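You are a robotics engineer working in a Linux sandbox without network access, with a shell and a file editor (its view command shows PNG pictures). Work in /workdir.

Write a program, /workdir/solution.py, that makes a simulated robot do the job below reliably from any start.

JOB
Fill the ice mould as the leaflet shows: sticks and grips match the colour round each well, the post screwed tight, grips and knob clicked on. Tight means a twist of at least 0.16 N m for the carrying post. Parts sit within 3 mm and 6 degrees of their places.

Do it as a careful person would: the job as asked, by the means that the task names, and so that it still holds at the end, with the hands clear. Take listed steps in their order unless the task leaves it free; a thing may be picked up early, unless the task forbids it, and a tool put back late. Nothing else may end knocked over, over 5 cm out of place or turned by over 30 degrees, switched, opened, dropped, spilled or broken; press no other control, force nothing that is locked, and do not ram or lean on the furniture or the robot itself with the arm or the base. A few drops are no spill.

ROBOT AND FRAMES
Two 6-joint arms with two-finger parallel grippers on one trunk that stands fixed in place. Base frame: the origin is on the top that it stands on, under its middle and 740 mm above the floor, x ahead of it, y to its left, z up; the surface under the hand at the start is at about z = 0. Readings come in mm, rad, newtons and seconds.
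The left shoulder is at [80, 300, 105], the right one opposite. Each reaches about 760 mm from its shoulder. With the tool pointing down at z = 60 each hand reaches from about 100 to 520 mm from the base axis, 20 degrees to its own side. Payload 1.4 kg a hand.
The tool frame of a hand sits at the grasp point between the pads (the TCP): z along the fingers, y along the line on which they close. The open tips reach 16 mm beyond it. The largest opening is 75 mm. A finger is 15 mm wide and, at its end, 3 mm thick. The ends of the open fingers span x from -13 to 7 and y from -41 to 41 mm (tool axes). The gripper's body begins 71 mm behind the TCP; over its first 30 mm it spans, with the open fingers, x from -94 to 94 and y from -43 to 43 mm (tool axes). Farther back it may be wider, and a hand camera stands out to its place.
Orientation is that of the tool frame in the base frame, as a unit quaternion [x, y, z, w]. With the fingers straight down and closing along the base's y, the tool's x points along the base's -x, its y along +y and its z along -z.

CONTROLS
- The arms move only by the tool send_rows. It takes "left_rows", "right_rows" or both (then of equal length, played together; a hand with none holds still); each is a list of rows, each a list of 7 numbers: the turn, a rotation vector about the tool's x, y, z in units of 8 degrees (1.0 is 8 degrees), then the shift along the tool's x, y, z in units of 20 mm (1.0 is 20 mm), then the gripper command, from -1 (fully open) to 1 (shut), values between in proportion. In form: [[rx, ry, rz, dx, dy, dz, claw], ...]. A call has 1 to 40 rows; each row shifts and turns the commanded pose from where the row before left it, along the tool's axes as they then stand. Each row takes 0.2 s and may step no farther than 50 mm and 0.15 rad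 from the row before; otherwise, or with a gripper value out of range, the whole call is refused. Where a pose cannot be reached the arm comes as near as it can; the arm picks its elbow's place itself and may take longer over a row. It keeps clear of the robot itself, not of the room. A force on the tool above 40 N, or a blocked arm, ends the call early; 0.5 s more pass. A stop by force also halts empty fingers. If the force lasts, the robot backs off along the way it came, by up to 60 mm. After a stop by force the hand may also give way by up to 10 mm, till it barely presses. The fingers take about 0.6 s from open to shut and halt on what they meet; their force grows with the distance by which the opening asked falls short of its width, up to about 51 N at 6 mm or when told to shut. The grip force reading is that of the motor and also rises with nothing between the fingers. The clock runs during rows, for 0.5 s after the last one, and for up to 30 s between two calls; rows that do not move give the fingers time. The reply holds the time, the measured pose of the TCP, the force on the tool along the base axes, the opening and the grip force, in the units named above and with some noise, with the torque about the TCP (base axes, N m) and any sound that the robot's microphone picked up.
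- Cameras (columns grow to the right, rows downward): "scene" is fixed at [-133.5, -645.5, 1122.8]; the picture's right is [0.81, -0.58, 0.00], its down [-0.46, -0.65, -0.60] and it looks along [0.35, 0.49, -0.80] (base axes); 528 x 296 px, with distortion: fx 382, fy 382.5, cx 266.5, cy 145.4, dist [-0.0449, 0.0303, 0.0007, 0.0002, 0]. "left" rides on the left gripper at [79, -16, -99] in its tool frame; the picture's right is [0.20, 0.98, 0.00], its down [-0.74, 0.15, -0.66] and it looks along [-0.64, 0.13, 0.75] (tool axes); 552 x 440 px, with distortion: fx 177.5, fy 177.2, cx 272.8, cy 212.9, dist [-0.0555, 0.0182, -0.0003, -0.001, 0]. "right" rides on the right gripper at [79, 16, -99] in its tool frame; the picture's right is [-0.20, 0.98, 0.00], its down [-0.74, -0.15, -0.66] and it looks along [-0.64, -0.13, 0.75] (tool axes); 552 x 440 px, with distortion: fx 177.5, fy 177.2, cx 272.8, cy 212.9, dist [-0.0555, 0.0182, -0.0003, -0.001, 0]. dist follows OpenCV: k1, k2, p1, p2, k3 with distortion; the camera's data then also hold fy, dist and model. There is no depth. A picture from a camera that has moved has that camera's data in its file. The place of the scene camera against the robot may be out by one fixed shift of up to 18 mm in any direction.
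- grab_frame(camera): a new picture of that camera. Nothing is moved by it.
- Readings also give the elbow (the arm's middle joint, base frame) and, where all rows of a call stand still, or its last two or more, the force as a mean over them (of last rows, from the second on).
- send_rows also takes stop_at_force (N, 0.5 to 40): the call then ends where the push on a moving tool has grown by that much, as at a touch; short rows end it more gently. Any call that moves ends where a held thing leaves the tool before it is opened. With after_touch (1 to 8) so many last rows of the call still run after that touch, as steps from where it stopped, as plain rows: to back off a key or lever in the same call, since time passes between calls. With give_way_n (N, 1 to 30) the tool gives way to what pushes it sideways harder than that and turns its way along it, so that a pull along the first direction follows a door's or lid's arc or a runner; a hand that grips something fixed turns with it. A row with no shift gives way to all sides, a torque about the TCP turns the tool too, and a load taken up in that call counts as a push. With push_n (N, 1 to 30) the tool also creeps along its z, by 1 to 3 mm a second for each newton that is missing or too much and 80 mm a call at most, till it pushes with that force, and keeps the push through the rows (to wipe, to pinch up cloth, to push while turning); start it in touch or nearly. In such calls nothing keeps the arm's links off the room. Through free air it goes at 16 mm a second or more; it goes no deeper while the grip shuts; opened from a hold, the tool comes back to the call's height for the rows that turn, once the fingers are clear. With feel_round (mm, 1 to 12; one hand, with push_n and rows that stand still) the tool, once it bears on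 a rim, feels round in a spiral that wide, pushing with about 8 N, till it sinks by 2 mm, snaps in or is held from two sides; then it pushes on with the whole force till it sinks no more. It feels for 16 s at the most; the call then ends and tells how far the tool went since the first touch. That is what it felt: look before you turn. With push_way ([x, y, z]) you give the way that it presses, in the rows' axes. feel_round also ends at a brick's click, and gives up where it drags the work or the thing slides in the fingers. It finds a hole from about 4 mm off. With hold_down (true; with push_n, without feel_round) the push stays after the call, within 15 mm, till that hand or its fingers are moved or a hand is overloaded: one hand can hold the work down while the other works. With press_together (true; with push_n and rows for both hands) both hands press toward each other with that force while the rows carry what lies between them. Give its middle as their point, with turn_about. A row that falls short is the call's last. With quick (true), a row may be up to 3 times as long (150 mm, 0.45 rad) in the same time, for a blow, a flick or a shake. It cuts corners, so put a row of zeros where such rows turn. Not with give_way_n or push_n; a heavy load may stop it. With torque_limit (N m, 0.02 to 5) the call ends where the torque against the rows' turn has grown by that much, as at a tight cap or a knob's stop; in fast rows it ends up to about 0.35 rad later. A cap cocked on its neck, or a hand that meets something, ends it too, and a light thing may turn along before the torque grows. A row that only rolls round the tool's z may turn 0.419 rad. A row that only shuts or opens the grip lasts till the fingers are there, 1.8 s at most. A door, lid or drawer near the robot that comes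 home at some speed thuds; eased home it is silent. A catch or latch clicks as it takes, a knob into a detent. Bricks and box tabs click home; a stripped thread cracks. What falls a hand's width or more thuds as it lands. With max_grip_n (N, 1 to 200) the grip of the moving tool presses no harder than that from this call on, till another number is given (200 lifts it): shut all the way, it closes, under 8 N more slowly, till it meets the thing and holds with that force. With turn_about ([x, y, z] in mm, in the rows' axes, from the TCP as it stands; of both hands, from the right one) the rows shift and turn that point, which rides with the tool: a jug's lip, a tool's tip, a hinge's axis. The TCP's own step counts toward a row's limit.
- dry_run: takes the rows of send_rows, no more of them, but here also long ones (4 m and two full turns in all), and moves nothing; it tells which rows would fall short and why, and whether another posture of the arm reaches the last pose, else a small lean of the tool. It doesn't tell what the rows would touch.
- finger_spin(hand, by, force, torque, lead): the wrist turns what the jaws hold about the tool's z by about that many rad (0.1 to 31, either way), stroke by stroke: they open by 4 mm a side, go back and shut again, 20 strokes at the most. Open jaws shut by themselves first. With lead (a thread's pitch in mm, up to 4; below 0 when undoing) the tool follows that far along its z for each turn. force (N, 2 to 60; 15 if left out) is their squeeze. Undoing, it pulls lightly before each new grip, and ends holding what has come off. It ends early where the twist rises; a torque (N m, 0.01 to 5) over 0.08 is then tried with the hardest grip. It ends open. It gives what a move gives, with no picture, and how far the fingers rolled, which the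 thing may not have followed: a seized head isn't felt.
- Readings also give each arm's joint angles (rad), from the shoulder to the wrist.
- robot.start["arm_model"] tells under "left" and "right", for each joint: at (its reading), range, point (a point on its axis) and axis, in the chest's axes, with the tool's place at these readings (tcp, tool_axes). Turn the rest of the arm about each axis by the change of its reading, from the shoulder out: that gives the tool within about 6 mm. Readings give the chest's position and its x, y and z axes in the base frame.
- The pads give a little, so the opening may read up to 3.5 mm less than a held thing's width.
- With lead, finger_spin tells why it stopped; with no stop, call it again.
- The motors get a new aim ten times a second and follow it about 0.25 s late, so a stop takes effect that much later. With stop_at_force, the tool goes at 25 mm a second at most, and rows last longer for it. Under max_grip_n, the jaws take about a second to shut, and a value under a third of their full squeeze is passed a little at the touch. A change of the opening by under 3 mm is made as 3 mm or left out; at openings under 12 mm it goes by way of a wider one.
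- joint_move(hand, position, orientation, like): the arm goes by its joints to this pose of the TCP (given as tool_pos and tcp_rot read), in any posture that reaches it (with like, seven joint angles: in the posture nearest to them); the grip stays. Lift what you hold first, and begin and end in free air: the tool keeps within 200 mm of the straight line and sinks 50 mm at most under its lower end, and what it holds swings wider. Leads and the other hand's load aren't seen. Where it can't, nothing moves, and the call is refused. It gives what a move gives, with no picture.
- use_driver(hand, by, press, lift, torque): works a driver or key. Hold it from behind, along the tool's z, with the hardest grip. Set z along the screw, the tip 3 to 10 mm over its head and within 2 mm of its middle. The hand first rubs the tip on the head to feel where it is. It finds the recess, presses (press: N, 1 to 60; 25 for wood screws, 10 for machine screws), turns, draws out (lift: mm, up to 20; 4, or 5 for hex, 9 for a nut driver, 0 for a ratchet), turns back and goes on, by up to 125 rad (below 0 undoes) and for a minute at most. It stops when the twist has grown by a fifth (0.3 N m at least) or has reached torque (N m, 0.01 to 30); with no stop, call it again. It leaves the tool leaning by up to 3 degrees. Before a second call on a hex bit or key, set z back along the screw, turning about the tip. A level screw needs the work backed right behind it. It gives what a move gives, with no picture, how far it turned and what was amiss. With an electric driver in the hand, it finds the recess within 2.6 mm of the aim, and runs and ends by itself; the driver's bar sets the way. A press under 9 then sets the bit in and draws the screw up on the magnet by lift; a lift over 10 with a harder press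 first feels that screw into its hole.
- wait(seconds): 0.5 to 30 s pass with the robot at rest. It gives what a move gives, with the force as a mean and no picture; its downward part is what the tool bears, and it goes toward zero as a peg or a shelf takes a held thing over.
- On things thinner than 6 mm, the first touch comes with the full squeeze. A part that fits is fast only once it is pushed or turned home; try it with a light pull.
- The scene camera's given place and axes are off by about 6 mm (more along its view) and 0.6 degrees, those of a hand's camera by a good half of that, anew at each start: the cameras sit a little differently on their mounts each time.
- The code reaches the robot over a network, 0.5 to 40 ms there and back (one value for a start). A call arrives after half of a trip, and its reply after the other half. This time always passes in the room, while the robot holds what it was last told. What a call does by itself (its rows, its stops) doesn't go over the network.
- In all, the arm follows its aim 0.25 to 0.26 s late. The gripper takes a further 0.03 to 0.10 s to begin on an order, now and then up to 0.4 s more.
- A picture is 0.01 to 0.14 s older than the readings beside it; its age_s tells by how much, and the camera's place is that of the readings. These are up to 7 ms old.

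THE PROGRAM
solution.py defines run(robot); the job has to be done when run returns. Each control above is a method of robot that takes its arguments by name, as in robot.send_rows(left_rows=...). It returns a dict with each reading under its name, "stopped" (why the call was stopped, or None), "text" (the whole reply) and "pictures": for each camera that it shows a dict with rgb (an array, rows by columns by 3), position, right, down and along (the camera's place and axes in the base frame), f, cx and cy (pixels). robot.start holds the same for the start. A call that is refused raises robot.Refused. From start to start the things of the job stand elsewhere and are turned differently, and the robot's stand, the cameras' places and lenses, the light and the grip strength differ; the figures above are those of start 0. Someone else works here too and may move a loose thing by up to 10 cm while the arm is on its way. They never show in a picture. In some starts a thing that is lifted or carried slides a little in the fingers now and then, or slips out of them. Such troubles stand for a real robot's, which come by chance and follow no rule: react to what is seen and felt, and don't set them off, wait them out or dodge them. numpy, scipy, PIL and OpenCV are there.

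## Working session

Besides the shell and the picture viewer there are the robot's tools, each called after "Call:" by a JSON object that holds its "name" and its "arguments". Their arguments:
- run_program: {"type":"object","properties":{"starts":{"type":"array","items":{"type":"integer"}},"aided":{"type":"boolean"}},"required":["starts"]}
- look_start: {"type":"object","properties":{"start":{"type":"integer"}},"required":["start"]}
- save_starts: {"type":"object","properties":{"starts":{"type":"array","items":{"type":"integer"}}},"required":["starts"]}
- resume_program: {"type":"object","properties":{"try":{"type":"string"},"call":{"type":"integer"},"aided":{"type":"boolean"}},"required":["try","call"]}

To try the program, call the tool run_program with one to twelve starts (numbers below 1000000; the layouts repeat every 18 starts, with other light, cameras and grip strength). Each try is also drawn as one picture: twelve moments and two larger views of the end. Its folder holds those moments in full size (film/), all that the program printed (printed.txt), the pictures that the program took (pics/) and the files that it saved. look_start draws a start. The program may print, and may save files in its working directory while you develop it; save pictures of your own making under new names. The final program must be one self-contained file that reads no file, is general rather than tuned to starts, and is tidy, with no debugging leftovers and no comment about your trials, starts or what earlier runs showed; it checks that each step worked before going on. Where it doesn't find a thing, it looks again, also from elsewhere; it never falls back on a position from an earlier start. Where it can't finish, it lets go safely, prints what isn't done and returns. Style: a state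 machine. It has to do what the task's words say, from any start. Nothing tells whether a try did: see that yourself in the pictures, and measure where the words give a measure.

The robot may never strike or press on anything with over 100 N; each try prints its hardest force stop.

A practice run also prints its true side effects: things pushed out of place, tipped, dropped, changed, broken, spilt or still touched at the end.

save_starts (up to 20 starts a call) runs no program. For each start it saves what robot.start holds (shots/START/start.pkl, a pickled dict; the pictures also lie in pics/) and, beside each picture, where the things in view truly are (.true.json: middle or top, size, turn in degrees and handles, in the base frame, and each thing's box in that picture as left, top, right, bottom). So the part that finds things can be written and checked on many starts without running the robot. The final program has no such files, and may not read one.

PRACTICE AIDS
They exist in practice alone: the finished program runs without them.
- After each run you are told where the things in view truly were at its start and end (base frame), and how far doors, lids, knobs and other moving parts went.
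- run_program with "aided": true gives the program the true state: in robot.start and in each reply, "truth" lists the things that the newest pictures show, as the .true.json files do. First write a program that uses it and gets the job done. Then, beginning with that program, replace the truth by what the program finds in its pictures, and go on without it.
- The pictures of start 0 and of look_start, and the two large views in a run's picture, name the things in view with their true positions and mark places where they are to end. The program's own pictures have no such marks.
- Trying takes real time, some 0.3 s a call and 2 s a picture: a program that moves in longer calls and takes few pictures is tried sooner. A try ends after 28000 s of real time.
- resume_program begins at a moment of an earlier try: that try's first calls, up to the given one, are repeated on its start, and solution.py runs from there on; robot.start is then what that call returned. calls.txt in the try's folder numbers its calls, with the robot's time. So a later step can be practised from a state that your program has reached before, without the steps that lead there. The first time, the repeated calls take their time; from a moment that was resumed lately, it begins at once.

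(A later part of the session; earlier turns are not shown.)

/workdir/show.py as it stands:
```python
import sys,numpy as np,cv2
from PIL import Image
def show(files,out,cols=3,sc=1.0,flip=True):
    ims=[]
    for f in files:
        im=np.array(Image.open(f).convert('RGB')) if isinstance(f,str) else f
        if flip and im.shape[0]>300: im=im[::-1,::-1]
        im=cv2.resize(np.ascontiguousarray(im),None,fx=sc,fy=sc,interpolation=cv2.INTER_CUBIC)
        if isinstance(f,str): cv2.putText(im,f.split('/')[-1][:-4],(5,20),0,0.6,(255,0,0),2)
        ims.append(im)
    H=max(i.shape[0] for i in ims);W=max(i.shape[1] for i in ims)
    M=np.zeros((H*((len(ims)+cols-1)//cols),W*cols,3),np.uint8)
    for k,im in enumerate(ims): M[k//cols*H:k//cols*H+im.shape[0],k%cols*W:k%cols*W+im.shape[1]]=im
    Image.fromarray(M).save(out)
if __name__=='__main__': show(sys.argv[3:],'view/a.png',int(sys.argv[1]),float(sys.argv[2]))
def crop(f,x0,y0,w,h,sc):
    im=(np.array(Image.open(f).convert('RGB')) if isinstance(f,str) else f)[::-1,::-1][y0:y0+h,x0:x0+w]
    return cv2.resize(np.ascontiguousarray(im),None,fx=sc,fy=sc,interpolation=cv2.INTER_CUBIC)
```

Call:
{"name": "run_program", "arguments": {"starts": [237,238,239,240,241,242,243,244,229]}}

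```text
start 237: the program ran to its end; ended at 304 s after 178 calls; force stops 0; side effects: im stick1 is still touched; picture: runs/056_start237/film.png
truly, at the start (base frame, mm): freezer block middle [374.0, 10.0, 22.0], turned -96.0 degrees; mould tube middle [262.0, 335.0, 29.0], turned -90.0 degrees; cucumber stick middle [397.0, 185.0, 34.0], turned -90.0 degrees; mould tube middle [262.0, 260.0, 29.0], turned -90.0 degrees; carrot stick middle [397.0, 335.0, 34.0], turned -90.0 degrees; mould tube middle [262.0, 185.0, 29.0], turned -90.0 degrees; beetroot stick middle [457.0, 260.0, 34.0], turned -90.0 degrees; mould tube middle [322.0, 335.0, 29.0], turned -90.0 degrees; cucumber stick middle [457.0, 335.0, 34.0], turned -90.0 degrees; mould tube middle [322.0, 260.0, 29.0], turned -90.0 degrees; carrot stick middle [457.0, 185.0, 34.0], turned -90.0 degrees; mould tube middle [322.0, 185.0, 29.0], turned -90.0 degrees; beetroot stick middle [397.0, 260.0, 34.0], turned -90.0 degrees; carrying post middle [438.0, -240.0, 61.0], turned -96.0 degrees; carrying knob middle [429.0, -335.0, 20.0], turned -96.0 degrees; green grip middle [314.0, -278.0, 29.0], turned -96.0 degrees
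truly, at the end (base frame, mm): freezer block middle [374.0, 10.0, 22.0], turned -96.0 degrees; mould tube middle [262.0, 335.0, 29.0], turned -90.0 degrees; cucumber stick middle [397.0, 185.0, 34.0], turned -90.0 degrees; mould tube middle [262.0, 260.0, 29.0], turned -90.0 degrees; carrot stick middle [398.0, 334.0, 72.0], turned -90.0 degrees; mould tube middle [262.0, 185.0, 29.0], turned -90.0 degrees; beetroot stick middle [457.0, 260.0, 34.0], turned -90.0 degrees; mould tube middle [322.0, 335.0, 29.0], turned -90.0 degrees; cucumber stick middle [457.0, 335.0, 34.0], turned -90.0 degrees; mould tube middle [322.0, 260.0, 29.0], turned -90.0 degrees; carrot stick middle [457.0, 185.0, 34.0], turned -90.0 degrees; mould tube middle [322.0, 185.0, 29.0], turned -90.0 degrees; beetroot stick middle [397.0, 260.0, 34.0], turned -90.0 degrees; carrying post middle [374.0, 10.0, 90.0], turned -46.0 degrees; carrying knob middle [429.0, -334.0, 20.0], turned -96.0 degrees; green grip middle [314.0, -278.0, 29.0], turned -96.0 degrees
TEST: lean post 23 315
CARRY: a pose is out of the right arm's reach
SEARCH_COLLAR: 0.76 lean 19 way -44 foot [0.48 0.48 6.68] mid [ 441. -253.   66.] cpu 7
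STRAIGHTEN: the post leaned in its collar, and has to be looked at anew
SEARCH_COLLAR: 0.79 lean 1 way 174 foot [ 1.49 -0.44 -0.68] mid [ 428. -240.   62.] cpu 7
SCREW: TEST skip
TEST: lean stick 23 135
CARRY: TEST done
SEARCH_COLLAR: 0.77 lean 21 way 139 foot [-2.4   0.3   5.42] mid [381. 345.  38.] cpu 17
STRAIGHTEN: the orange stick leaned in its collar, and has to be looked at anew
SEARCH_COLLAR: 0.78 lean 3 way -127 foot [-1.23  0.42  3.48] mid [390. 337.  38.] cpu 18
real 543 s, cpu 61 s, 178 calls, sim 304 s

start 238: the program ran to its end; ended at 318 s after 192 calls; force stops 0; side effects: im stick1 is still touched; picture: runs/056_start238/film.png
truly, at the start (base frame, mm): freezer block middle [371.0, -97.0, 22.0], turned -92.0 degrees; mould tube middle [266.0, 254.0, 29.0], turned -95.0 degrees; cucumber stick middle [389.0, 94.0, 34.0], turned -95.0 degrees; mould tube middle [261.0, 179.0, 29.0], turned -95.0 degrees; carrot stick middle [401.0, 243.0, 34.0], turned -95.0 degrees; mould tube middle [255.0, 104.0, 29.0], turned -95.0 degrees; beetroot stick middle [455.0, 164.0, 34.0], turned -95.0 degrees; mould tube middle [326.0, 249.0, 29.0], turned -95.0 degrees; cucumber stick middle [461.0, 239.0, 34.0], turned -95.0 degrees; mould tube middle [320.0, 174.0, 29.0], turned -95.0 degrees; carrot stick middle [449.0, 89.0, 34.0], turned -95.0 degrees; mould tube middle [314.0, 100.0, 29.0], turned -95.0 degrees; beetroot stick middle [395.0, 169.0, 34.0], turned -95.0 degrees; carrying post middle [439.0, -337.0, 61.0], turned -92.0 degrees; carrying knob middle [435.0, -432.0, 20.0], turned -92.0 degrees; green grip middle [317.0, -382.0, 29.0], turned -92.0 degrees
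truly, at the end (base frame, mm): freezer block middle [371.0, -97.0, 22.0], turned -92.0 degrees; mould tube middle [266.0, 254.0, 29.0], turned -95.0 degrees; cucumber stick middle [389.0, 94.0, 34.0], turned -95.0 degrees; mould tube middle [261.0, 179.0, 29.0], turned -95.0 degrees; carrot stick middle [400.0, 244.0, 74.0], turned -92.0 degrees; mould tube middle [255.0, 104.0, 29.0], turned -95.0 degrees; beetroot stick middle [455.0, 164.0, 34.0], turned -95.0 degrees; mould tube middle [326.0, 249.0, 29.0], turned -95.0 degrees; cucumber stick middle [461.0, 239.0, 34.0], turned -95.0 degrees; mould tube middle [320.0, 174.0, 29.0], turned -95.0 degrees; carrot stick middle [449.0, 89.0, 34.0], turned -95.0 degrees; mould tube middle [314.0, 100.0, 29.0], turned -93.0 degrees; beetroot stick middle [395.0, 169.0, 34.0], turned -97.0 degrees; carrying post middle [371.0, -97.0, 90.0], turned -53.0 degrees; carrying knob middle [435.0, -432.0, 20.0], turned -92.0 degrees; green grip middle [317.0, -382.0, 29.0], turned -92.0 degrees
TEST: lean post 14 135
CARRY: TEST done
SEARCH_COLLAR: 0.79 lean 15 way 138 foot [ 2.22 -0.96  6.99] mid [ 417. -332.   68.] cpu 6
STRAIGHTEN: the post leaned in its collar, and has to be looked at anew
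SEARCH_COLLAR: 0.78 lean 2 way -162 foot [ 2.27 -0.42  1.7 ] mid [ 426. -342.   65.] cpu 7
SCREW: TEST skip
TEST: lean stick 23 270
CARRY: TEST done
SEARCH_COLLAR: 0.83 lean 18 way -115 foot [ 2.49 -1.29  1.38] mid [388. 232.  37.] cpu 18
STRAIGHTEN: the orange stick leaned in its collar, and has to be looked at anew
SEARCH_COLLAR: 0.75 lean 3 way 151 foot [ 0.47  0.78 -1.69] mid [388. 243.  35.] cpu 17
real 521 s, cpu 63 s, 192 calls, sim 318 s

start 239: the program ran to its end; ended at 274 s after 184 calls; force stops 0; side effects: im stick4 is still touched; picture: runs/056_start239/film.png
truly, at the start (base frame, mm): freezer block middle [373.0, -7.0, 22.0], turned -98.0 degrees; mould tube middle [259.0, 368.0, 29.0], turned -94.0 degrees; cucumber stick middle [383.0, 208.0, 34.0], turned -94.0 degrees; mould tube middle [254.0, 293.0, 29.0], turned -94.0 degrees; carrot stick middle [394.0, 358.0, 34.0], turned -94.0 degrees; mould tube middle [248.0, 219.0, 29.0], turned -94.0 degrees; beetroot stick middle [448.0, 279.0, 34.0], turned -94.0 degrees; mould tube middle [319.0, 364.0, 29.0], turned -94.0 degrees; cucumber stick middle [454.0, 353.0, 34.0], turned -94.0 degrees; mould tube middle [314.0, 289.0, 29.0], turned -94.0 degrees; carrot stick middle [443.0, 204.0, 34.0], turned -94.0 degrees; mould tube middle [308.0, 214.0, 29.0], turned -94.0 degrees; beetroot stick middle [388.0, 283.0, 34.0], turned -94.0 degrees; carrying post middle [423.0, -226.0, 61.0], turned -91.0 degrees; carrying knob middle [420.0, -321.0, 20.0], turned -91.0 degrees; green grip middle [301.0, -273.0, 29.0], turned -91.0 degrees
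truly, at the end (base frame, mm): freezer block middle [373.0, -7.0, 22.0], turned -98.0 degrees; mould tube middle [259.0, 368.0, 29.0], turned -94.0 degrees; cucumber stick middle [383.0, 209.0, 34.0], turned -94.0 degrees; mould tube middle [254.0, 294.0, 29.0], turned -94.0 degrees; carrot stick middle [400.0, 331.0, 21.0], turned 145.0 degrees; mould tube middle [248.0, 219.0, 29.0], turned -94.0 degrees; beetroot stick middle [448.0, 279.0, 34.0], turned -94.0 degrees; mould tube middle [319.0, 364.0, 29.0], turned -94.0 degrees; cucumber stick middle [454.0, 354.0, 34.0], turned -94.0 degrees; mould tube middle [314.0, 289.0, 29.0], turned -94.0 degrees; carrot stick middle [445.0, 206.0, 76.0], turned -97.0 degrees; mould tube middle [308.0, 214.0, 29.0], turned -94.0 degrees; beetroot stick middle [389.0, 283.0, 34.0], turned -96.0 degrees; carrying post middle [373.0, -7.0, 90.0], turned -60.0 degrees; carrying knob middle [420.0, -321.0, 20.0], turned -91.0 degrees; green grip middle [301.0, -273.0, 29.0], turned -91.0 degrees
TEST: lean post 14 90
CARRY: TEST done
SEARCH_COLLAR: 0.75 lean 14 way 96 foot [ 2.28 -0.32  5.41] mid [ 433. -227.   66.] cpu 7
STRAIGHTEN: the post leaned in its collar, and has to be looked at anew
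SEARCH_COLLAR: 0.80 lean 1 way -128 foot [ 1.4  -0.59  0.89] mid [ 433. -241.   63.] cpu 6
SCREW: TEST skip
TEST: lean stick 30 270
CARRY: TEST done
SEARCH_COLLAR: 0.45 lean 46 way -129 foot [ 1.45 -1.21 15.77] mid [410. 333.  43.] cpu 18
INSPECT: the orange stick isn't in its collar
real 457 s, cpu 49 s, 184 calls, sim 274 s

start 240: the program ran to its end; ended at 358 s after 212 calls; force stops 0; side effects: im stick4 is still touched; picture: runs/056_start240/film.png
truly, at the start (base frame, mm): freezer block middle [352.0, 12.0, 22.0], turned -87.0 degrees; mould tube middle [262.0, 335.0, 29.0], turned -90.0 degrees; cucumber stick middle [397.0, 185.0, 34.0], turned -90.0 degrees; mould tube middle [262.0, 260.0, 29.0], turned -90.0 degrees; carrot stick middle [397.0, 335.0, 34.0], turned -90.0 degrees; mould tube middle [262.0, 185.0, 29.0], turned -90.0 degrees; beetroot stick middle [457.0, 260.0, 34.0], turned -90.0 degrees; mould tube middle [322.0, 335.0, 29.0], turned -90.0 degrees; cucumber stick middle [457.0, 335.0, 34.0], turned -90.0 degrees; mould tube middle [322.0, 260.0, 29.0], turned -90.0 degrees; carrot stick middle [457.0, 185.0, 34.0], turned -90.0 degrees; mould tube middle [322.0, 185.0, 29.0], turned -90.0 degrees; beetroot stick middle [397.0, 260.0, 34.0], turned -90.0 degrees; carrying post middle [419.0, -197.0, 61.0], turned -83.0 degrees; carrying knob middle [431.0, -291.0, 20.0], turned -83.0 degrees; green grip middle [306.0, -262.0, 29.0], turned -83.0 degrees
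truly, at the end (base frame, mm): freezer block middle [352.0, 12.0, 22.0], turned -87.0 degrees; mould tube middle [262.0, 335.0, 29.0], turned -90.0 degrees; cucumber stick middle [397.0, 185.0, 34.0], turned -90.0 degrees; mould tube middle [262.0, 260.0, 29.0], turned -90.0 degrees; carrot stick middle [370.0, 335.0, 21.0], turned -91.0 degrees; mould tube middle [262.0, 185.0, 29.0], turned -90.0 degrees; beetroot stick middle [457.0, 260.0, 34.0], turned -90.0 degrees; mould tube middle [322.0, 335.0, 29.0], turned -90.0 degrees; cucumber stick middle [457.0, 335.0, 34.0], turned -90.0 degrees; mould tube middle [322.0, 260.0, 29.0], turned -90.0 degrees; carrot stick middle [455.0, 185.0, 73.0], turned -90.0 degrees; mould tube middle [322.0, 185.0, 29.0], turned -90.0 degrees; beetroot stick middle [397.0, 260.0, 34.0], turned -90.0 degrees; carrying post middle [352.0, 12.0, 90.0], turned -52.0 degrees; carrying knob middle [431.0, -291.0, 20.0], turned -83.0 degrees; orange grip middle [256.0, -343.0, 29.0], turned -83.0 degrees
TEST: lean post 23 90
CARRY: TEST done
SEARCH_COLLAR: 0.74 lean 17 way 96 foot [1.71 0.68 6.56] mid [ 422. -180.   67.] cpu 6
STRAIGHTEN: the post leaned in its collar, and has to be looked at anew
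SEARCH_COLLAR: 0.76 lean 1 way 168 foot [ 0.4  -0.29  1.05] mid [ 422. -197.   64.] cpu 7
SCREW: TEST skip
TEST: lean stick 23 180
CARRY: TEST done
SEARCH_COLLAR: 0.34 lean 33 way -137 foot [ 4.15  0.83 15.84] mid [393. 327.  46.] cpu 18
INSPECT: the orange stick isn't in its collar
PICK: the orange stick isn't where it was
real 611 s, cpu 91 s, 212 calls, sim 358 s

start 241: the program ran to its end; ended at 199 s after 125 calls; force stops 0; side effects: none; picture: runs/056_start241/film.png
truly, at the start (base frame, mm): freezer block middle [356.0, -84.0, 22.0], turned -86.0 degrees; mould tube middle [264.0, 246.0, 29.0], turned -93.0 degrees; cucumber stick middle [391.0, 90.0, 34.0], turned -93.0 degrees; carrot stick middle [398.0, 239.0, 34.0], turned -93.0 degrees; beetroot stick middle [455.0, 162.0, 34.0], turned -93.0 degrees; mould tube middle [323.0, 243.0, 29.0], turned -93.0 degrees; cucumber stick middle [458.0, 237.0, 34.0], turned -93.0 degrees; mould tube middle [320.0, 168.0, 29.0], turned -93.0 degrees; carrot stick middle [451.0, 87.0, 34.0], turned -93.0 degrees; mould tube middle [316.0, 93.0, 29.0], turned -93.0 degrees; beetroot stick middle [395.0, 165.0, 34.0], turned -93.0 degrees; carrying post middle [443.0, -292.0, 61.0], turned -93.0 degrees; carrying knob middle [438.0, -387.0, 20.0], turned -93.0 degrees; green grip middle [320.0, -336.0, 29.0], turned -93.0 degrees; orange grip middle [256.0, -407.0, 29.0], turned -93.0 degrees; purple grip middle [264.0, -258.0, 29.0], turned -93.0 degrees
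truly, at the end (base frame, mm): freezer block middle [356.0, -84.0, 22.0], turned -86.0 degrees; mould tube middle [264.0, 246.0, 29.0], turned -93.0 degrees; cucumber stick middle [391.0, 90.0, 34.0], turned -93.0 degrees; mould tube middle [260.0, 171.0, 29.0], turned -93.0 degrees; carrot stick middle [398.0, 239.0, 34.0], turned -93.0 degrees; mould tube middle [256.0, 96.0, 29.0], turned -93.0 degrees; beetroot stick middle [455.0, 162.0, 34.0], turned -93.0 degrees; mould tube middle [323.0, 243.0, 29.0], turned -93.0 degrees; cucumber stick middle [458.0, 237.0, 34.0], turned -93.0 degrees; mould tube middle [320.0, 168.0, 29.0], turned -93.0 degrees; carrot stick middle [451.0, 87.0, 34.0], turned -93.0 degrees; mould tube middle [316.0, 93.0, 29.0], turned -93.0 degrees; beetroot stick middle [395.0, 165.0, 34.0], turned -93.0 degrees; carrying post middle [481.0, -258.0, 26.0], turned -45.0 degrees; carrying knob middle [438.0, -387.0, 20.0], turned -93.0 degrees; green grip middle [320.0, -336.0, 29.0], turned -93.0 degrees
TEST: lean post 23 45
CARRY: a pose is out of the right arm's reach
SEARCH_COLLAR: 0.37 lean 29 way 141 foot [0.14 1.59 4.68] mid [ 417. -271.   60.] cpu 7
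INSPECT: the post isn't in its collar
CHOOSE: no arm can stand the fallen post up
CHOOSE: no arm can stand the fallen post up
CHOOSE: no arm can stand the fallen post up
CHOOSE: no arm can stand the fallen post up
CHOOSE: no arm can stand the fallen post up
CHOOSE: no arm can stand the fallen post up
CHOOSE: no arm can stand the fallen post up
CHOOSE: no arm can stand the fallen post up
CHOOSE: no arm can stand the fallen post up
CHOOSE: no arm can stand the fallen post up
real 342 s, cpu 38 s, 125 calls, sim 199 s

start 242: the program ran to its end; ended at 260 s after 166 calls; force stops 0; side effects: im stick0 is still touched; picture: runs/056_start242/film.png
truly, at the start (base frame, mm): freezer block middle [393.0, -128.0, 22.0], turned -89.0 degrees; mould tube middle [262.0, 185.0, 29.0], turned -90.0 degrees; cucumber stick middle [397.0, 35.0, 34.0], turned -90.0 degrees; mould tube middle [262.0, 110.0, 29.0], turned -90.0 degrees; carrot stick middle [397.0, 185.0, 34.0], turned -90.0 degrees; mould tube middle [262.0, 35.0, 29.0], turned -90.0 degrees; beetroot stick middle [457.0, 110.0, 34.0], turned -90.0 degrees; mould tube middle [322.0, 185.0, 29.0], turned -90.0 degrees; cucumber stick middle [457.0, 185.0, 34.0], turned -90.0 degrees; mould tube middle [322.0, 110.0, 29.0], turned -90.0 degrees; carrot stick middle [457.0, 35.0, 34.0], turned -90.0 degrees; mould tube middle [322.0, 35.0, 29.0], turned -90.0 degrees; beetroot stick middle [397.0, 110.0, 34.0], turned -90.0 degrees; carrying post middle [442.0, -358.0, 61.0], turned -86.0 degrees; carrying knob middle [448.0, -453.0, 20.0], turned -86.0 degrees; green grip middle [325.0, -416.0, 29.0], turned -86.0 degrees
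truly, at the end (base frame, mm): freezer block middle [317.0, -137.0, 22.0], turned -75.0 degrees; mould tube middle [262.0, 185.0, 29.0], turned -90.0 degrees; cucumber stick middle [399.0, 36.0, 76.0], turned -89.0 degrees; mould tube middle [262.0, 110.0, 29.0], turned -90.0 degrees; carrot stick middle [397.0, 185.0, 34.0], turned -90.0 degrees; mould tube middle [262.0, 35.0, 29.0], turned -90.0 degrees; beetroot stick middle [457.0, 110.0, 34.0], turned -90.0 degrees; mould tube middle [322.0, 185.0, 29.0], turned -90.0 degrees; cucumber stick middle [457.0, 185.0, 34.0], turned -90.0 degrees; mould tube middle [322.0, 110.0, 29.0], turned -90.0 degrees; carrot stick middle [457.0, 35.0, 34.0], turned -90.0 degrees; mould tube middle [322.0, 35.0, 29.0], turned -90.0 degrees; beetroot stick middle [397.0, 110.0, 34.0], turned -90.0 degrees; carrying knob middle [448.0, -453.0, 20.0], turned -86.0 degrees; green grip middle [325.0, -416.0, 29.0], turned -86.0 degrees; orange grip middle [271.0, -495.0, 29.0], turned -86.0 degrees
TEST: lean post 30 315
TEST: a pose is out of the right arm's reach
CARRY: TEST done
SEARCH_COLLAR: 0.75 lean 21 way -9 foot [-0.23 -0.91  8.45] mid [ 460. -363.   67.] cpu 6
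STRAIGHTEN: the post leaned in its collar, and has to be looked at anew
SEARCH_COLLAR: 0.80 lean 2 way 153 foot [-0.92 -0.1   2.54] mid [ 438. -358.   65.] cpu 7
SCREW: TEST skip
TEST: lean stick 14 0
TEST: a pose is out of the right arm's reach
CARRY: TEST done
SEARCH_COLLAR: 0.76 lean 2 way 31 foot [-1.88 -1.91  2.94] mid [397.  35.  38.] cpu 16
real 447 s, cpu 42 s, 166 calls, sim 260 s

start 243: the program ran to its end; ended at 415 s after 246 calls; force stops 0; side effects: im stick1 is still touched; picture: runs/056_start243/film.png
truly, at the start (base frame, mm): freezer block middle [305.0, -55.0, 22.0], turned -90.0 degrees; mould tube middle [209.0, 288.0, 29.0], turned -94.0 degrees; cucumber stick middle [334.0, 130.0, 34.0], turned -94.0 degrees; mould tube middle [204.0, 213.0, 29.0], turned -94.0 degrees; carrot stick middle [344.0, 279.0, 34.0], turned -94.0 degrees; beetroot stick middle [399.0, 201.0, 34.0], turned -94.0 degrees; mould tube middle [269.0, 284.0, 29.0], turned -94.0 degrees; cucumber stick middle [404.0, 276.0, 34.0], turned -94.0 degrees; mould tube middle [264.0, 209.0, 29.0], turned -94.0 degrees; carrot stick middle [394.0, 126.0, 34.0], turned -94.0 degrees; beetroot stick middle [339.0, 205.0, 34.0], turned -94.0 degrees; carrying post middle [402.0, -268.0, 61.0], turned -88.0 degrees; carrying knob middle [404.0, -363.0, 20.0], turned -88.0 degrees; green grip middle [283.0, -321.0, 29.0], turned -88.0 degrees; orange grip middle [225.0, -398.0, 29.0], turned -88.0 degrees; purple grip middle [221.0, -248.0, 29.0], turned -88.0 degrees
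truly, at the end (base frame, mm): freezer block middle [305.0, -55.0, 22.0], turned -90.0 degrees; mould tube middle [209.0, 288.0, 29.0], turned -94.0 degrees; cucumber stick middle [334.0, 130.0, 34.0], turned -94.0 degrees; mould tube middle [204.0, 213.0, 29.0], turned -94.0 degrees; carrot stick middle [344.0, 280.0, 75.0], turned -94.0 degrees; mould tube middle [200.0, 138.0, 29.0], turned -94.0 degrees; beetroot stick middle [399.0, 201.0, 34.0], turned -94.0 degrees; mould tube middle [269.0, 284.0, 29.0], turned -94.0 degrees; cucumber stick middle [404.0, 276.0, 34.0], turned -94.0 degrees; mould tube middle [264.0, 209.0, 29.0], turned -94.0 degrees; carrot stick middle [394.0, 126.0, 34.0], turned -94.0 degrees; mould tube middle [260.0, 135.0, 29.0], turned -94.0 degrees; beetroot stick middle [339.0, 205.0, 34.0], turned -94.0 degrees; carrying post middle [305.0, -55.0, 90.0], turned 13.0 degrees; carrying knob middle [404.0, -363.0, 20.0], turned -89.0 degrees; green grip middle [283.0, -321.0, 29.0], turned -89.0 degrees
TEST: lean post 30 135
CARRY: TEST done
SEARCH_COLLAR: 0.30 lean 33 way 19 foot [ 1.43 -2.98  5.9 ] mid [ 433. -263.   60.] cpu 6
INSPECT: the post isn't in its collar
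FIND_FALLEN: not found: post
SEARCH_COLLAR: 0.34 lean 27 way 163 foot [ 3.89 -4.28  0.43] mid [ 382. -267.   57.] cpu 6
INSPECT: the post isn't in its collar
PICK: the post stands a little aside
SCREW: TEST skip
TEST: lean stick 14 225
CARRY: TEST done
SEARCH_COLLAR: 0.76 lean 5 way -167 foot [-1.73 -0.01  4.9 ] mid [344. 279.  39.] cpu 17
STRAIGHTEN: the orange stick leaned in its collar, and has to be looked at anew
SEARCH_COLLAR: 0.80 lean 4 way 172 foot [ 0.17 -1.39  2.96] mid [347. 279.  37.] cpu 18
real 685 s, cpu 97 s, 246 calls, sim 415 s

start 244: the program ran to its end; ended at 273 s after 179 calls; force stops 0; side effects: im stick1 is still touched; picture: runs/056_start244/film.png
truly, at the start (base frame, mm): freezer block middle [301.0, 11.0, 22.0], turned -97.0 degrees; mould tube middle [212.0, 335.0, 29.0], turned -90.0 degrees; cucumber stick middle [347.0, 185.0, 34.0], turned -90.0 degrees; mould tube middle [212.0, 260.0, 29.0], turned -90.0 degrees; carrot stick middle [347.0, 335.0, 34.0], turned -90.0 degrees; beetroot stick middle [407.0, 260.0, 34.0], turned -90.0 degrees; mould tube middle [272.0, 335.0, 29.0], turned -90.0 degrees; cucumber stick middle [407.0, 335.0, 34.0], turned -90.0 degrees; mould tube middle [272.0, 260.0, 29.0], turned -90.0 degrees; carrot stick middle [407.0, 185.0, 34.0], turned -90.0 degrees; mould tube middle [272.0, 185.0, 29.0], turned -90.0 degrees; beetroot stick middle [347.0, 260.0, 34.0], turned -90.0 degrees; carrying post middle [389.0, -223.0, 61.0], turned -83.0 degrees; carrying knob middle [400.0, -318.0, 20.0], turned -83.0 degrees; green grip middle [276.0, -287.0, 29.0], turned -83.0 degrees; orange grip middle [225.0, -369.0, 29.0], turned -83.0 degrees
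truly, at the end (base frame, mm): freezer block middle [257.0, -24.0, 22.0], turned -99.0 degrees; mould tube middle [212.0, 335.0, 29.0], turned -90.0 degrees; cucumber stick middle [347.0, 185.0, 34.0], turned -90.0 degrees; mould tube middle [212.0, 260.0, 29.0], turned -90.0 degrees; carrot stick middle [345.0, 334.0, 73.0], turned -90.0 degrees; mould tube middle [212.0, 185.0, 29.0], turned -90.0 degrees; beetroot stick middle [407.0, 260.0, 34.0], turned -90.0 degrees; mould tube middle [272.0, 335.0, 29.0], turned -90.0 degrees; cucumber stick middle [407.0, 335.0, 34.0], turned -90.0 degrees; mould tube middle [272.0, 260.0, 29.0], turned -90.0 degrees; carrot stick middle [407.0, 185.0, 34.0], turned -90.0 degrees; mould tube middle [272.0, 185.0, 29.0], turned -90.0 degrees; beetroot stick middle [347.0, 260.0, 34.0], turned -90.0 degrees; carrying post middle [257.0, -24.0, 90.0], turned -41.0 degrees; carrying knob middle [400.0, -318.0, 20.0], turned -83.0 degrees; green grip middle [276.0, -287.0, 29.0], turned -83.0 degrees
TEST: lean post 23 270
CARRY: TEST done
SEARCH_COLLAR: 0.79 lean 18 way -91 foot [0.26 2.29 8.4 ] mid [ 380. -243.   68.] cpu 7
STRAIGHTEN: the post leaned in its collar, and has to be looked at anew
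SEARCH_COLLAR: 0.78 lean 1 way -146 foot [0.42 0.72 1.9 ] mid [ 380. -227.   64.] cpu 6
SCREW: TEST skip
TEST: lean stick 14 225
CARRY: TEST done
SEARCH_COLLAR: 0.81 lean 3 way -169 foot [0.18 0.56 2.39] mid [341. 333.  38.] cpu 18
real 474 s, cpu 46 s, 179 calls, sim 273 s

start 229: the program ran to its end; ended at 524 s after 282 calls; force stops 0; side effects: none; picture: runs/056_start229/film.png
truly, at the start (base frame, mm): freezer block middle [295.0, -44.0, 22.0], turned -95.0 degrees; mould tube middle [212.0, 285.0, 29.0], turned -90.0 degrees; cucumber stick middle [347.0, 135.0, 34.0], turned -90.0 degrees; carrot stick middle [347.0, 285.0, 34.0], turned -90.0 degrees; mould tube middle [212.0, 135.0, 29.0], turned -90.0 degrees; beetroot stick middle [407.0, 210.0, 34.0], turned -90.0 degrees; mould tube middle [272.0, 285.0, 29.0], turned -90.0 degrees; cucumber stick middle [407.0, 285.0, 34.0], turned -90.0 degrees; mould tube middle [272.0, 210.0, 29.0], turned -90.0 degrees; carrot stick middle [407.0, 135.0, 34.0], turned -90.0 degrees; beetroot stick middle [347.0, 210.0, 34.0], turned -90.0 degrees; carrying post middle [400.0, -259.0, 61.0], turned -95.0 degrees; carrying knob middle [391.0, -354.0, 20.0], turned -95.0 degrees; green grip middle [276.0, -297.0, 29.0], turned -95.0 degrees; orange grip middle [209.0, -366.0, 29.0], turned -95.0 degrees; purple grip middle [224.0, -217.0, 29.0], turned -95.0 degrees
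truly, at the end (base frame, mm): freezer block middle [295.0, -44.0, 22.0], turned -95.0 degrees; mould tube middle [212.0, 285.0, 29.0], turned -90.0 degrees; cucumber stick middle [347.0, 135.0, 34.0], turned -90.0 degrees; mould tube middle [212.0, 210.0, 29.0], turned -90.0 degrees; carrot stick middle [354.0, 258.0, 21.0], turned 149.0 degrees; mould tube middle [212.0, 135.0, 29.0], turned -90.0 degrees; beetroot stick middle [407.0, 210.0, 34.0], turned -90.0 degrees; mould tube middle [272.0, 285.0, 29.0], turned -90.0 degrees; cucumber stick middle [407.0, 285.0, 34.0], turned -90.0 degrees; mould tube middle [272.0, 210.0, 29.0], turned -90.0 degrees; carrot stick middle [407.0, 135.0, 34.0], turned -81.0 degrees; mould tube middle [272.0, 135.0, 29.0], turned -90.0 degrees; beetroot stick middle [347.0, 210.0, 34.0], turned -90.0 degrees; carrying post middle [295.0, -44.0, 90.0], turned -54.0 degrees; carrying knob middle [391.0, -354.0, 20.0], turned -95.0 degrees; green grip middle [276.0, -297.0, 29.0], turned -95.0 degrees
TEST: lean stick 23 270
CARRY: TEST done
SEARCH_COLLAR: 0.52 lean 37 way -118 foot [4.64 3.64 6.4 ] mid [351. 270.  35.] cpu 18
INSPECT: the orange stick isn't in its collar
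PICK: the orange stick doesn't come up with the hand
SEARCH_COLLAR: 0.71 lean 3 way -23 foot [ 6.84 -8.66  2.35] mid [408. 132.  37.] cpu 17
PICK: the fingers missed the orange stick
SEARCH_COLLAR: 0.63 lean 4 way -34 foot [10.38 -8.77  3.83] mid [408. 133.  37.] cpu 17
STRAIGHTEN: the orange stick leaned in its collar, and has to be looked at anew
SEARCH_COLLAR: 0.57 lean 11 way -28 foot [ 0.16 -4.2   3.07] mid [401. 137.  36.] cpu 18
STRAIGHTEN: the orange stick leaned in its collar, and has to be looked at anew
SEARCH_COLLAR: 0.47 lean 9 way -53 foot [ 8.63 -2.75  2.63] mid [407. 137.  35.] cpu 18
INSPECT: the orange stick isn't in its collar
PICK: the fingers missed the orange stick
SEARCH_COLLAR: 0.71 lean 5 way -14 foot [ 8.81 -2.09  4.44] mid [405. 131.  38.] cpu 18
STRAIGHTEN: the orange stick leaned in its collar, and has to be looked at anew
real 925 s, cpu 144 s, 282 calls, sim 524 s
```

```bash
cd /workdir && cat off.py | head -40 && tail -60 runs/056_start229/log.txt | cut -c1-170
```

```text
from whole import *
import whole
import pickle,glob,sys,time
from show import show
np.set_printoptions(precision=2,suppress=True,linewidth=200)
class Run:
    def __init__(s,name):
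        s.dir=sorted(glob.glob('/workdir/runs/%s/'%name))[0];f=open(s.dir+'rec.pkl','rb');s.calls={};s.looks={};s.states=[];n=None;pend=[]
        while True:
            try: x=pickle.load(f)
            except Exception: break
            if x[0]=='start': s.start=x[2]
            elif x[0]=='note':
                if n is None: n=x[2]['n']
                if x[1]=='look': s.looks[x[2]['n']]=x[2]['data']
                if x[1]=='state': s.states.append(x[2])
            else: n=(n or 0)+1;s.calls[n]=x
    def job(s,n):
        st=[x for x in s.states if x['n']<=n][-1];j=whole._loads(st['job']);j.state=st["state"];j.table.__dict__.setdefault("begun",True);[a.__dict__.setdefault("mishaps",[]) for a in j.arms.values()];return j
    def view(s,n):
        d=whole._loads(s.looks[n]);r=s.calls[n][2];v=View(r['pictures'][d['side']]);v.__dict__.update(d);v.free*=hand_mask(v,v.mount);v.truth=r.get('truth');v.n=n;return v
    def q(s,n,side): return np.delete(np.array(s.calls[n][2][side+'_joint angles']),2)
    def commands(s,n):
        """joint commands of the rows of call n (valid while never astray)"""
        out=None;cmd={h:forward(h,np.delete(np.array(s.start[h+'_joint angles']),2)) for h in SIDE}
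        st=[x for x in s.states if x['n']<n][-1];j=whole._loads(st['job']);cmd={h:a.command for h,a in j.arms.items()}
        for k in range(st['n']+1,n+1):
            name,kw,r=s.calls[k]
            if name=="joint_move": cmd[kw["hand"]]=Pose(kw["position"],Rotation.from_quat(kw["orientation"]).as_matrix())
            if name=='send_rows':
                h='left' if 'left_rows' in kw else 'right';out=[]
                for row in kw[h+'_rows']:
                    cmd[h]=cmd[h]@Pose(np.array(row[3:6])*20,rot(np.radians(8)*np.array(row[:3])));out.append(inverse(h,cmd[h]))
        return h,np.array(out)
def draw(v,curves,sc=2,pose=None,box=None,col=(255,0,0)):
    im=cv2.resize(np.clip(v.rgb,0,255).astype(np.uint8),None,fx=sc,fy=sc,interpolation=cv2.INTER_CUBIC)
    for k,X in enumerate(curves):
        if len(X)==0: continue
        uv=v.pixels(X,pose) if X.shape[-1]==3 else X
        for u in uv:
#217 t=350 STRAIGHTEN 
      #221 jaws (0, 12) gap 21.3 moved [-0.27  0.12 -3.01] F [-1.   1.2  3. ] T [0.14 0.05 0.04]
      #222 follow* err [ 7.16 -6.6   4.46] rot 43 F [ 7.9 -5.5  1.4] T [0.03 0.08 0.14] gap 21.3
      #223 jaws (36,) gap 36.5 moved [-0.33 -1.03 -0.22] F [ 0.4 -0.8  0.6] T [-0.01 -0.01  0.03]
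STRAIGHTEN: the orange stick leaned in its collar, and has to be looked at anew
#223 t=379 RECOVER 
      #224 follow* err [-0.43 -0.2   0.42] rot 6 F [ 0.5 -0.4 -5.5] T [-0.02 -0.1  -0.02] gap 36.5
      #225 jaws (40,) gap 40.3 moved [-0.44  0.35 -0.86] F [-0.3  0.1 -0.7] T [-0.03  0.03  0.01]
#225 t=383 INSPECT 
SEARCH_COLLAR: 0.57 lean 11 way -28 foot [ 0.16 -4.2   3.07] mid [401. 137.  36.] cpu 18
#234 t=395 STRAIGHTEN 
      #238 jaws (0, 12) gap 22.4 moved [-0.2   0.38 -1.94] F [-0.7 -1.1  2.7] T [0.06 0.11 0.03]
      #239 follow* err [ 2.41 -0.3   1.65] rot 15 F [ 6.6 -3.2  0.4] T [0.11 0.15 0.1 ] gap 22.0
      #240 jaws (36,) gap 36.1 moved [-0.35 -0.54 -0.62] F [ 0.4 -0.6 -0.7] T [ 0.01  0.03 -0.02]
STRAIGHTEN: the orange stick leaned in its collar, and has to be looked at anew
#240 t=426 RECOVER 
      #241 follow* err [ 0.5  -0.43  1.52] rot 3 F [-0.4 -0.9 -4.4] T [ 0.   -0.11  0.02] gap 36.1
      #242 jaws (40,) gap 40.3 moved [-0.26 -0.2  -0.49] F [-0.2  0.2 -0.5] T [-0.01  0.   -0.01]
#242 t=429 INSPECT 
SEARCH_COLLAR: 0.47 lean 9 way -53 foot [ 8.63 -2.75  2.63] mid [407. 137.  35.] cpu 18
INSPECT: the orange stick isn't in its collar
#251 t=443 RECOVER 
      #252 follow* err [-0.53  0.17 -0.  ] rot 3 F [-8.5  1.  -7.4] T [-0.01 -0.14  0.04] gap 40.3
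      #253 jaws (40,) gap 40.3 moved [-0.42  0.11 -0.02] F [-8.   1.2 -7.4] T [-0.06 -0.12  0.01]
#253 t=463 SURVEY 
      purple stick [411.72 205.54   3.62]
      purple stick [351.86 206.04   4.  ]
      green stick [412.36 281.36   4.9 ]
      green stick [350.61 131.08   4.1 ]
      orange stick [409.84 130.85   4.05]
      tube [277.56 282.74   3.4 ]
      tube [275.85 130.44   2.31]
      tube [276.6  207.04   3.43]
      tube [215.25 130.63   2.68]
      tube [216.83 282.24   4.47]
      tube [216.24 207.63   5.43]
      purple grip [ 270.48 -376.26    3.84]
      purple grip [ 226.05 -220.08    3.71]
      green grip [ 277.8  -301.36    4.18]
      green grip [ 218.2  -294.94    4.24]
      orange grip [ 285.71 -226.42    3.76]
      orange grip [ 210.9  -369.4     4.06]
      knob [ 393.52 -358.96    4.03]
      orange stick [394.28 135.09   4.01]
#259 t=472 PICK left orange stick at [394.28 135.09   4.01] -> Site(kind='stick', well=5) merit 14 lean 30
      fit[pick] orange stick shown 0.75 agreed 0.60 moved [-0.39 -0.85 -0.77]
      fit[pick] orange stick shown 0.65 agreed 0.41 moved [ 0.64 -1.56 -0.88]
      #265 jaws (0,) gap 0.0 moved [ 0.06 -0.07 -0.06] F [1.1 0.1 3.6] T [ 0.    0.12 -0.13]
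PICK: the fingers missed the orange stick
#265 t=480 RECOVER 
      #266 follow* err [-0.47 -0.31  0.77] rot 1 F [ 1.4 -0.1 -4.6] T [-0.05 -0.1  -0.02] gap 0.0
      #267 jaws (40,) gap 39.9 moved [-0.11  0.43 -0.51] F [-0.3  0.7  0.2] T [-0.02  0.01  0.02]
#267 t=483 INSPECT 
SEARCH_COLLAR: 0.71 lean 5 way -14 foot [ 8.81 -2.09  4.44] mid [405. 131.  38.] cpu 18
#276 t=493 STRAIGHTEN 
      #280 jaws (0, 12) gap 21.7 moved [ 0.05 -0.24 -0.38] F [0.5 1.2 4.1] T [ 0.01  0.09 -0.05]
      #281 follow* err [ 7.16 -2.58  4.17] rot 30 F [ 9.5 -2.9  2.4] T [-0.01  0.08 -0.14] gap 21.7
      #282 jaws (36,) gap 36.5 moved [ 0.27  0.26 -0.36] F [0.7 0.3 0.3] T [-0.02  0.02  0.01]
STRAIGHTEN: the orange stick leaned in its collar, and has to be looked at anew
#282 t=524 RECOVER 
```

```bash
cd /workdir && grep -n "TEST" runs/056_start229/log.txt; grep -v "^      \(purple\|green\|tube\|knob\|orange grip\)" runs/056_start229/log.txt | awk '/TEST: lean stick/{f=1} f' | head -48 | cut -c1-150; grep -n "PICK.*post" -A8 runs/056_start229/log.txt | head -30 | cut -c1-150
```

```text
65:TEST: lean post 23 135
71:CARRY: TEST done
125:SCREW: TEST skip
137:TEST: lean stick 23 270
142:CARRY: TEST done
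TEST: lean stick 23 270
      #150 follow* err [-2.01 -0.18 -0.68] rot 8 F [-0.4  0.1  3.6] T [-0.02  0.15  0.03] gap 19.8
      #151 follow* err [-2.69  0.94  1.59] rot 14 F [-5.1  4.2 -2.1] T [-0.09  0.   -0.12] gap 19.8
      #152 jaws (48,) gap 47.9 moved [ 0.25 -0.97 -0.21] F [-4.7  4.2 -2.8] T [-0.06  0.09 -0.07]
      #153 follow* err [-1.27 -0.34 -0.43] rot 3 F [-5.1  5.  -2.7] T [-0.12 -0.02 -0.08] gap 47.9
CARRY: TEST done
#153 t=231 RECOVER 
      #154 follow* err [ 0.08 -0.38 -0.53] rot 9 F [-0.2  0.4 -3.6] T [-0.08 -0.12  0.06] gap 47.9
      #155 jaws (48,) gap 47.9 moved [-0.37  0.1   0.25] F [-1.2  0.5 -5. ] T [-0.08 -0.15  0.1 ]
#155 t=233 INSPECT 
SEARCH_COLLAR: 0.52 lean 37 way -118 foot [4.64 3.64 6.4 ] mid [351. 270.  35.] cpu 18
INSPECT: the orange stick isn't in its collar
#164 t=249 RECOVER 
      #165 follow* err [ 0.37 -0.19  0.56] rot 2 F [-6.2  1.6 -6.4] T [ 0.   -0.16  0.02] gap 47.9
      #166 jaws (48,) gap 47.9 moved [-0.34 -0.06  0.06] F [-5.6  1.7 -6.6] T [-0.02 -0.11  0.01]
#166 t=269 SURVEY 
      orange stick [409.84 130.85   4.05]
      orange stick [400.9  143.39   4.64]
#172 t=277 PICK left orange stick at [400.9  143.39   4.64] -> Site(kind='stick', well=5) merit 13 lean 22
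      fit[pick] orange stick shown 0.84 agreed 0.54 moved [-0.94 -1.96 -0.31]
      fit[review] purple stick shown 0.98 agreed 0.47 moved [0.71 0.43 2.13]
      fit[pick] orange stick shown 0.83 agreed 0.61 moved [ 1.9  -1.32 -1.18]
      #178 jaws (0,) gap 17.9 moved [ 0.5  -0.07 -0.54] F [0.  1.5 4.2] T [-0.05  0.12 -0.1 ]
      #179 follow* err [-1.5   0.23 -0.12] rot 9 F [ 0.  -0.8 -3.6] T [-0.04 -0.09  0.02] gap 16.3
PICK: the orange stick doesn't come up with the hand
#179 t=288 RECOVER 
#179 t=288 STAND 
      #180 follow* err [-0.41  0.22 -0.1 ] rot 0 F [0.8 0.2 2.5] T [0.01 0.13 0.03] gap 16.3
      #181 follow* err [ 0.07  0.08 -0.35] rot 2 F [0.  0.1 3.3] T [ 0.03  0.07 -0.04] gap 16.3
      #182 follow* err [0.27 0.03 0.21] rot 3 F [-0.6 -0.2  3.2] T [0.02 0.11 0.  ] gap 16.3
      #183 follow* err [-0.04  0.22 -0.12] rot 2 F [-0.1  1.   2.4] T [ 0.03  0.1  -0.02] gap 16.3
      #184 follow* err [0.19 0.17 0.11] rot 4 F [0.7 1.7 3.9] T [0.04 0.13 0.  ] gap 16.3
      #185 follow* err [ 0.27  0.19 -0.27] rot 2 F [0.  0.3 2.6] T [ 0.04  0.09 -0.01] gap 16.3
      #186 follow* err [ 0.74  0.04 -0.03] rot 6 F [-0.2  0.4  2.9] T [ 0.06  0.13 -0.02] gap 16.3
      #187 follow* err [0.58 0.14 1.23] rot 6 F [0.7 0.2 6.3] T [ 0.05  0.1  -0.03] gap 16.3
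      #188 follow* err [0.73 0.08 6.08] rot 6 F [ 1.9 -0.4  8.4] T [ 0.06  0.05 -0.02] gap 16.3
      #189 follow* err [ 1.17 -0.09 10.11] rot 9 F [ 2.7 -0.6 13.5] T [-0.01  0.09 -0.05] gap 16.3
      #190 jaws (36,) gap 36.5 moved [ -1.57   1.25 -12.81] F [0.  0.1 2.9] T [ 0.05  0.09 -0.05]
      #191 follow* err [-0.94 -0.05 -0.64] rot 5 F [ 0.3  1.1 -4.6] T [-0.04 -0.07 -0.02] gap 36.5
#191 t=300 INSPECT 
SEARCH_COLLAR: 0.71 lean 3 way -23 foot [ 6.84 -8.66  2.35] mid [408. 132.  37.] cpu 17
#200 t=311 PICK left orange stick at [399.96 141.44   4.33] -> Site(kind='stick', well=5) merit 11 lean 34
      fit[pick] orange stick shown 0.89 agreed 0.54 moved [-4.01  1.89 -1.31]
      fit[pick] orange stick shown 0.86 agreed 0.56 moved [ 2.87 -1.21 -1.66]
      #206 jaws (0,) gap 0.0 moved [ 0.36 -0.09 -0.27] F [-0.3 -0.6  4.5] T [0.03 0.15 0.04]
PICK: the fingers missed the orange stick
#206 t=336 RECOVER 
      #207 follow* err [-1.08 -0.    0.4 ] rot 2 F [-0.2  0.1 -4.8] T [-0.06 -0.11 -0.01] gap 0.0
57:#64 t=96 PICK right post at [ 401.31 -263.96    4.21] -> Site(kind='post', well=None) merit 19 lean 22
58-      fit[pick] post shown 1.00 agreed 0.85 moved [-0.32  0.37  1.12]
59-      fit[pick] post shown 1.00 agreed 0.72 moved [ 1.03 -0.18  1.08]
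60-      #70 jaws (0,) gap 27.0 moved [ 0.12 -0.09 -0.44] F [-2.5 -0.7  3.4] T [ 0.06  0.1  -0.1 ]
61-      #71 follow* err [-0.33  0.37  1.89] rot 8 F [ 0.8 -0.3 -4.4] T [-0.01 -0.11  0.  ] gap 27.0
62-      load moved along -0.4 across 0.3 y -0.7 pivot 0.0
63-      load [30.31 -0.65 90.81] [-0.37 -0.   -0.93]
64-#72 t=104 CARRY 
65-TEST: lean post 23 135
--
87:#104 t=165 PICK right post at [ 400.98 -263.59    5.33] -> Site(kind='post', well=None) merit 19 lean 30
88-      fit[pick] post shown 1.00 agreed 0.85 moved [ 0.21 -1.06  0.7 ]
89-      fit[pick] post shown 1.00 agreed 0.63 moved [-0.79 -0.09  0.68]
90-      #110 jaws (0,) gap 27.0 moved [ 0.09  0.06 -0.21] F [-1.2  1.2  5.3] T [-0.01  0.18 -0.11]
91-      #111 follow* err [0.71 0.39 2.27] rot 10 F [-0.8  0.7 -5.7] T [ 0.   -0.14 -0.02] gap 27.0
92-      load moved along 0.2 across -0.7 y -0.2 pivot -0.0
93-      load [44.75 -0.29 84.51] [-0.5   0.   -0.87]
94-#112 t=180 CARRY 
95-#114 t=183 ALIGN 
```

```bash
cd /workdir && grep -n "leans()" src/*.py; grep -v "^      \(purple\|green\|tube\|knob\|orange grip\)" runs/056_start240/log.txt | awk '/TEST: lean stick/{f=1} f' | grep -v "follow\|jaws" | head -30 | cut -c1-150; grep -v "^      \(purple\|green\|tube\|knob\|orange grip\)" runs/056_start243/log.txt | awk '/TEST: lean post/{f=1} f' | grep -v "follow\|jaws" | head -42 | cut -c1-150
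```

```text
src/t_task.py:345:        if self.leaning.leans():
TEST: lean stick 23 180
CARRY: TEST done
#153 t=220 RECOVER 
#155 t=222 INSPECT 
SEARCH_COLLAR: 0.34 lean 33 way -137 foot [ 4.15  0.83 15.84] mid [393. 327.  46.] cpu 18
INSPECT: the orange stick isn't in its collar
#164 t=234 RECOVER 
#166 t=254 SURVEY 
      orange stick [460.06 186.27   3.37]
      orange stick [436.89 191.39   2.97]
#175 t=267 PICK left orange stick at [436.89 191.39   2.97] -> Site(kind='stick', well=0) merit 17 lean 22
      fit[pick] orange stick shown 0.81 agreed 0.32 moved [ 4.58 -3.74  0.01]
PICK: the orange stick isn't where it was
#178 t=271 RECOVER 
#180 t=275 SURVEY 
      orange stick [460.06 186.27   3.37]
#195 t=299 FIND_FALLEN 
      search_fallen 0.77 ('orange stick', array([369.12, 334.08,  27.82]), array([1.  , 0.03, 0.01]))
      search_fallen 0.82 ('orange stick', array([370.71, 336.69,  24.55]), array([ 0.98, -0.04,  0.19]))
      fallen orange stick [370.71 336.69  24.55] [ 0.98 -0.04  0.19] None
#204 t=335 PICK left orange stick at [460.06 186.27   3.37] -> Site(kind='stick', well=0) merit 17 lean 22
      fit[pick] orange stick shown 1.00 agreed 0.66 moved [ 0.79  0.71 -0.03]
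      fit[pick] orange stick shown 1.00 agreed 0.91 moved [1.78 0.42 0.58]
      load moved along -0.7 across -2.1 y 0.1 pivot 2.1
      load [20.67  0.26 59.41] [-0.41 -0.   -0.91]
#212 t=358 CARRY 
TEST: lean post 30 135
CARRY: TEST done
#76 t=113 RECOVER 
#78 t=116 INSPECT 
SEARCH_COLLAR: 0.30 lean 33 way 19 foot [ 1.43 -2.98  5.9 ] mid [ 433. -263.   60.] cpu 6
INSPECT: the post isn't in its collar
#87 t=127 RECOVER 
#89 t=136 SURVEY 
      fit[review] orange grip shown 1.00 agreed 0.21 moved [ 3.95 -3.27  0.15]
      orange stick [345.74 278.83   3.67]
      orange stick [397.26 124.22   3.72]
#104 t=161 FIND_FALLEN 
      search_fallen 0.54 ('post', array([ 329.63, -238.15,   23.12]), array([ 0.91, -0.41, -0.03]))
      search_fallen 0.51 ('post', array([ 326.08, -236.52,   15.9 ]), array([-0.84,  0.53,  0.06]))
FIND_FALLEN: not found: post
#113 t=179 RECOVER 
#115 t=186 INSPECT 
SEARCH_COLLAR: 0.34 lean 27 way 163 foot [ 3.89 -4.28  0.43] mid [ 382. -267.   57.] cpu 6
INSPECT: the post isn't in its collar
#124 t=196 RECOVER 
#126 t=205 SURVEY 
      orange stick [345.74 278.83   3.67]
      orange stick [397.26 124.22   3.72]
#141 t=225 FIND_FALLEN 
      search_fallen 0.59 ('post', array([ 364.05, -256.31,    7.91]), array([ 0.88, -0.43, -0.2 ]))
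      search_fallen 0.53 ('post', array([ 328.04, -240.01,   15.09]), array([-0.84,  0.53,  0.08]))
      fallen post [ 328.04 -240.01   15.09] [-0.84  0.53  0.08] None
#150 t=246 PICK right post at [ 376.11 -270.34   10.78] -> [318.05 -78.58  30.  ] merit 15 lean 17
      fit[pick] post shown 1.00 agreed 0.72 moved [-2.85  1.39  3.39]
      fit[pick] post shown 1.00 agreed 0.84 moved [-0.25  0.78  1.66]
      load [-46.2    0.31  25.67] [ 0.93 -0.01 -0.36]
#158 t=259 CARRY 
#158 t=259 SET_DOWN 
#162 t=268 STAND 
#168 t=275 PICK right post at [318.05 -78.58  30.  ] -> Site(kind='post', well=None) merit 17 lean 14
      fit[pick] post shown 1.00 agreed 0.52 moved [0.35 3.82 0.99]
PICK: the post stands a little aside
#171 t=283 RECOVER 
#173 t=285 PICK right post at [308.79 -81.02  30.19] -> Site(kind='post', well=None) merit 19 lean 30
      fit[pick] post shown 1.00 agreed 0.75 moved [-0.7  -0.84 -0.37]
      fit[pick] post shown 1.00 agreed 0.70 moved [ 1.03  1.36 -0.16]
      load moved along 0.1 across 2.6 y 0.4 pivot 0.0
```

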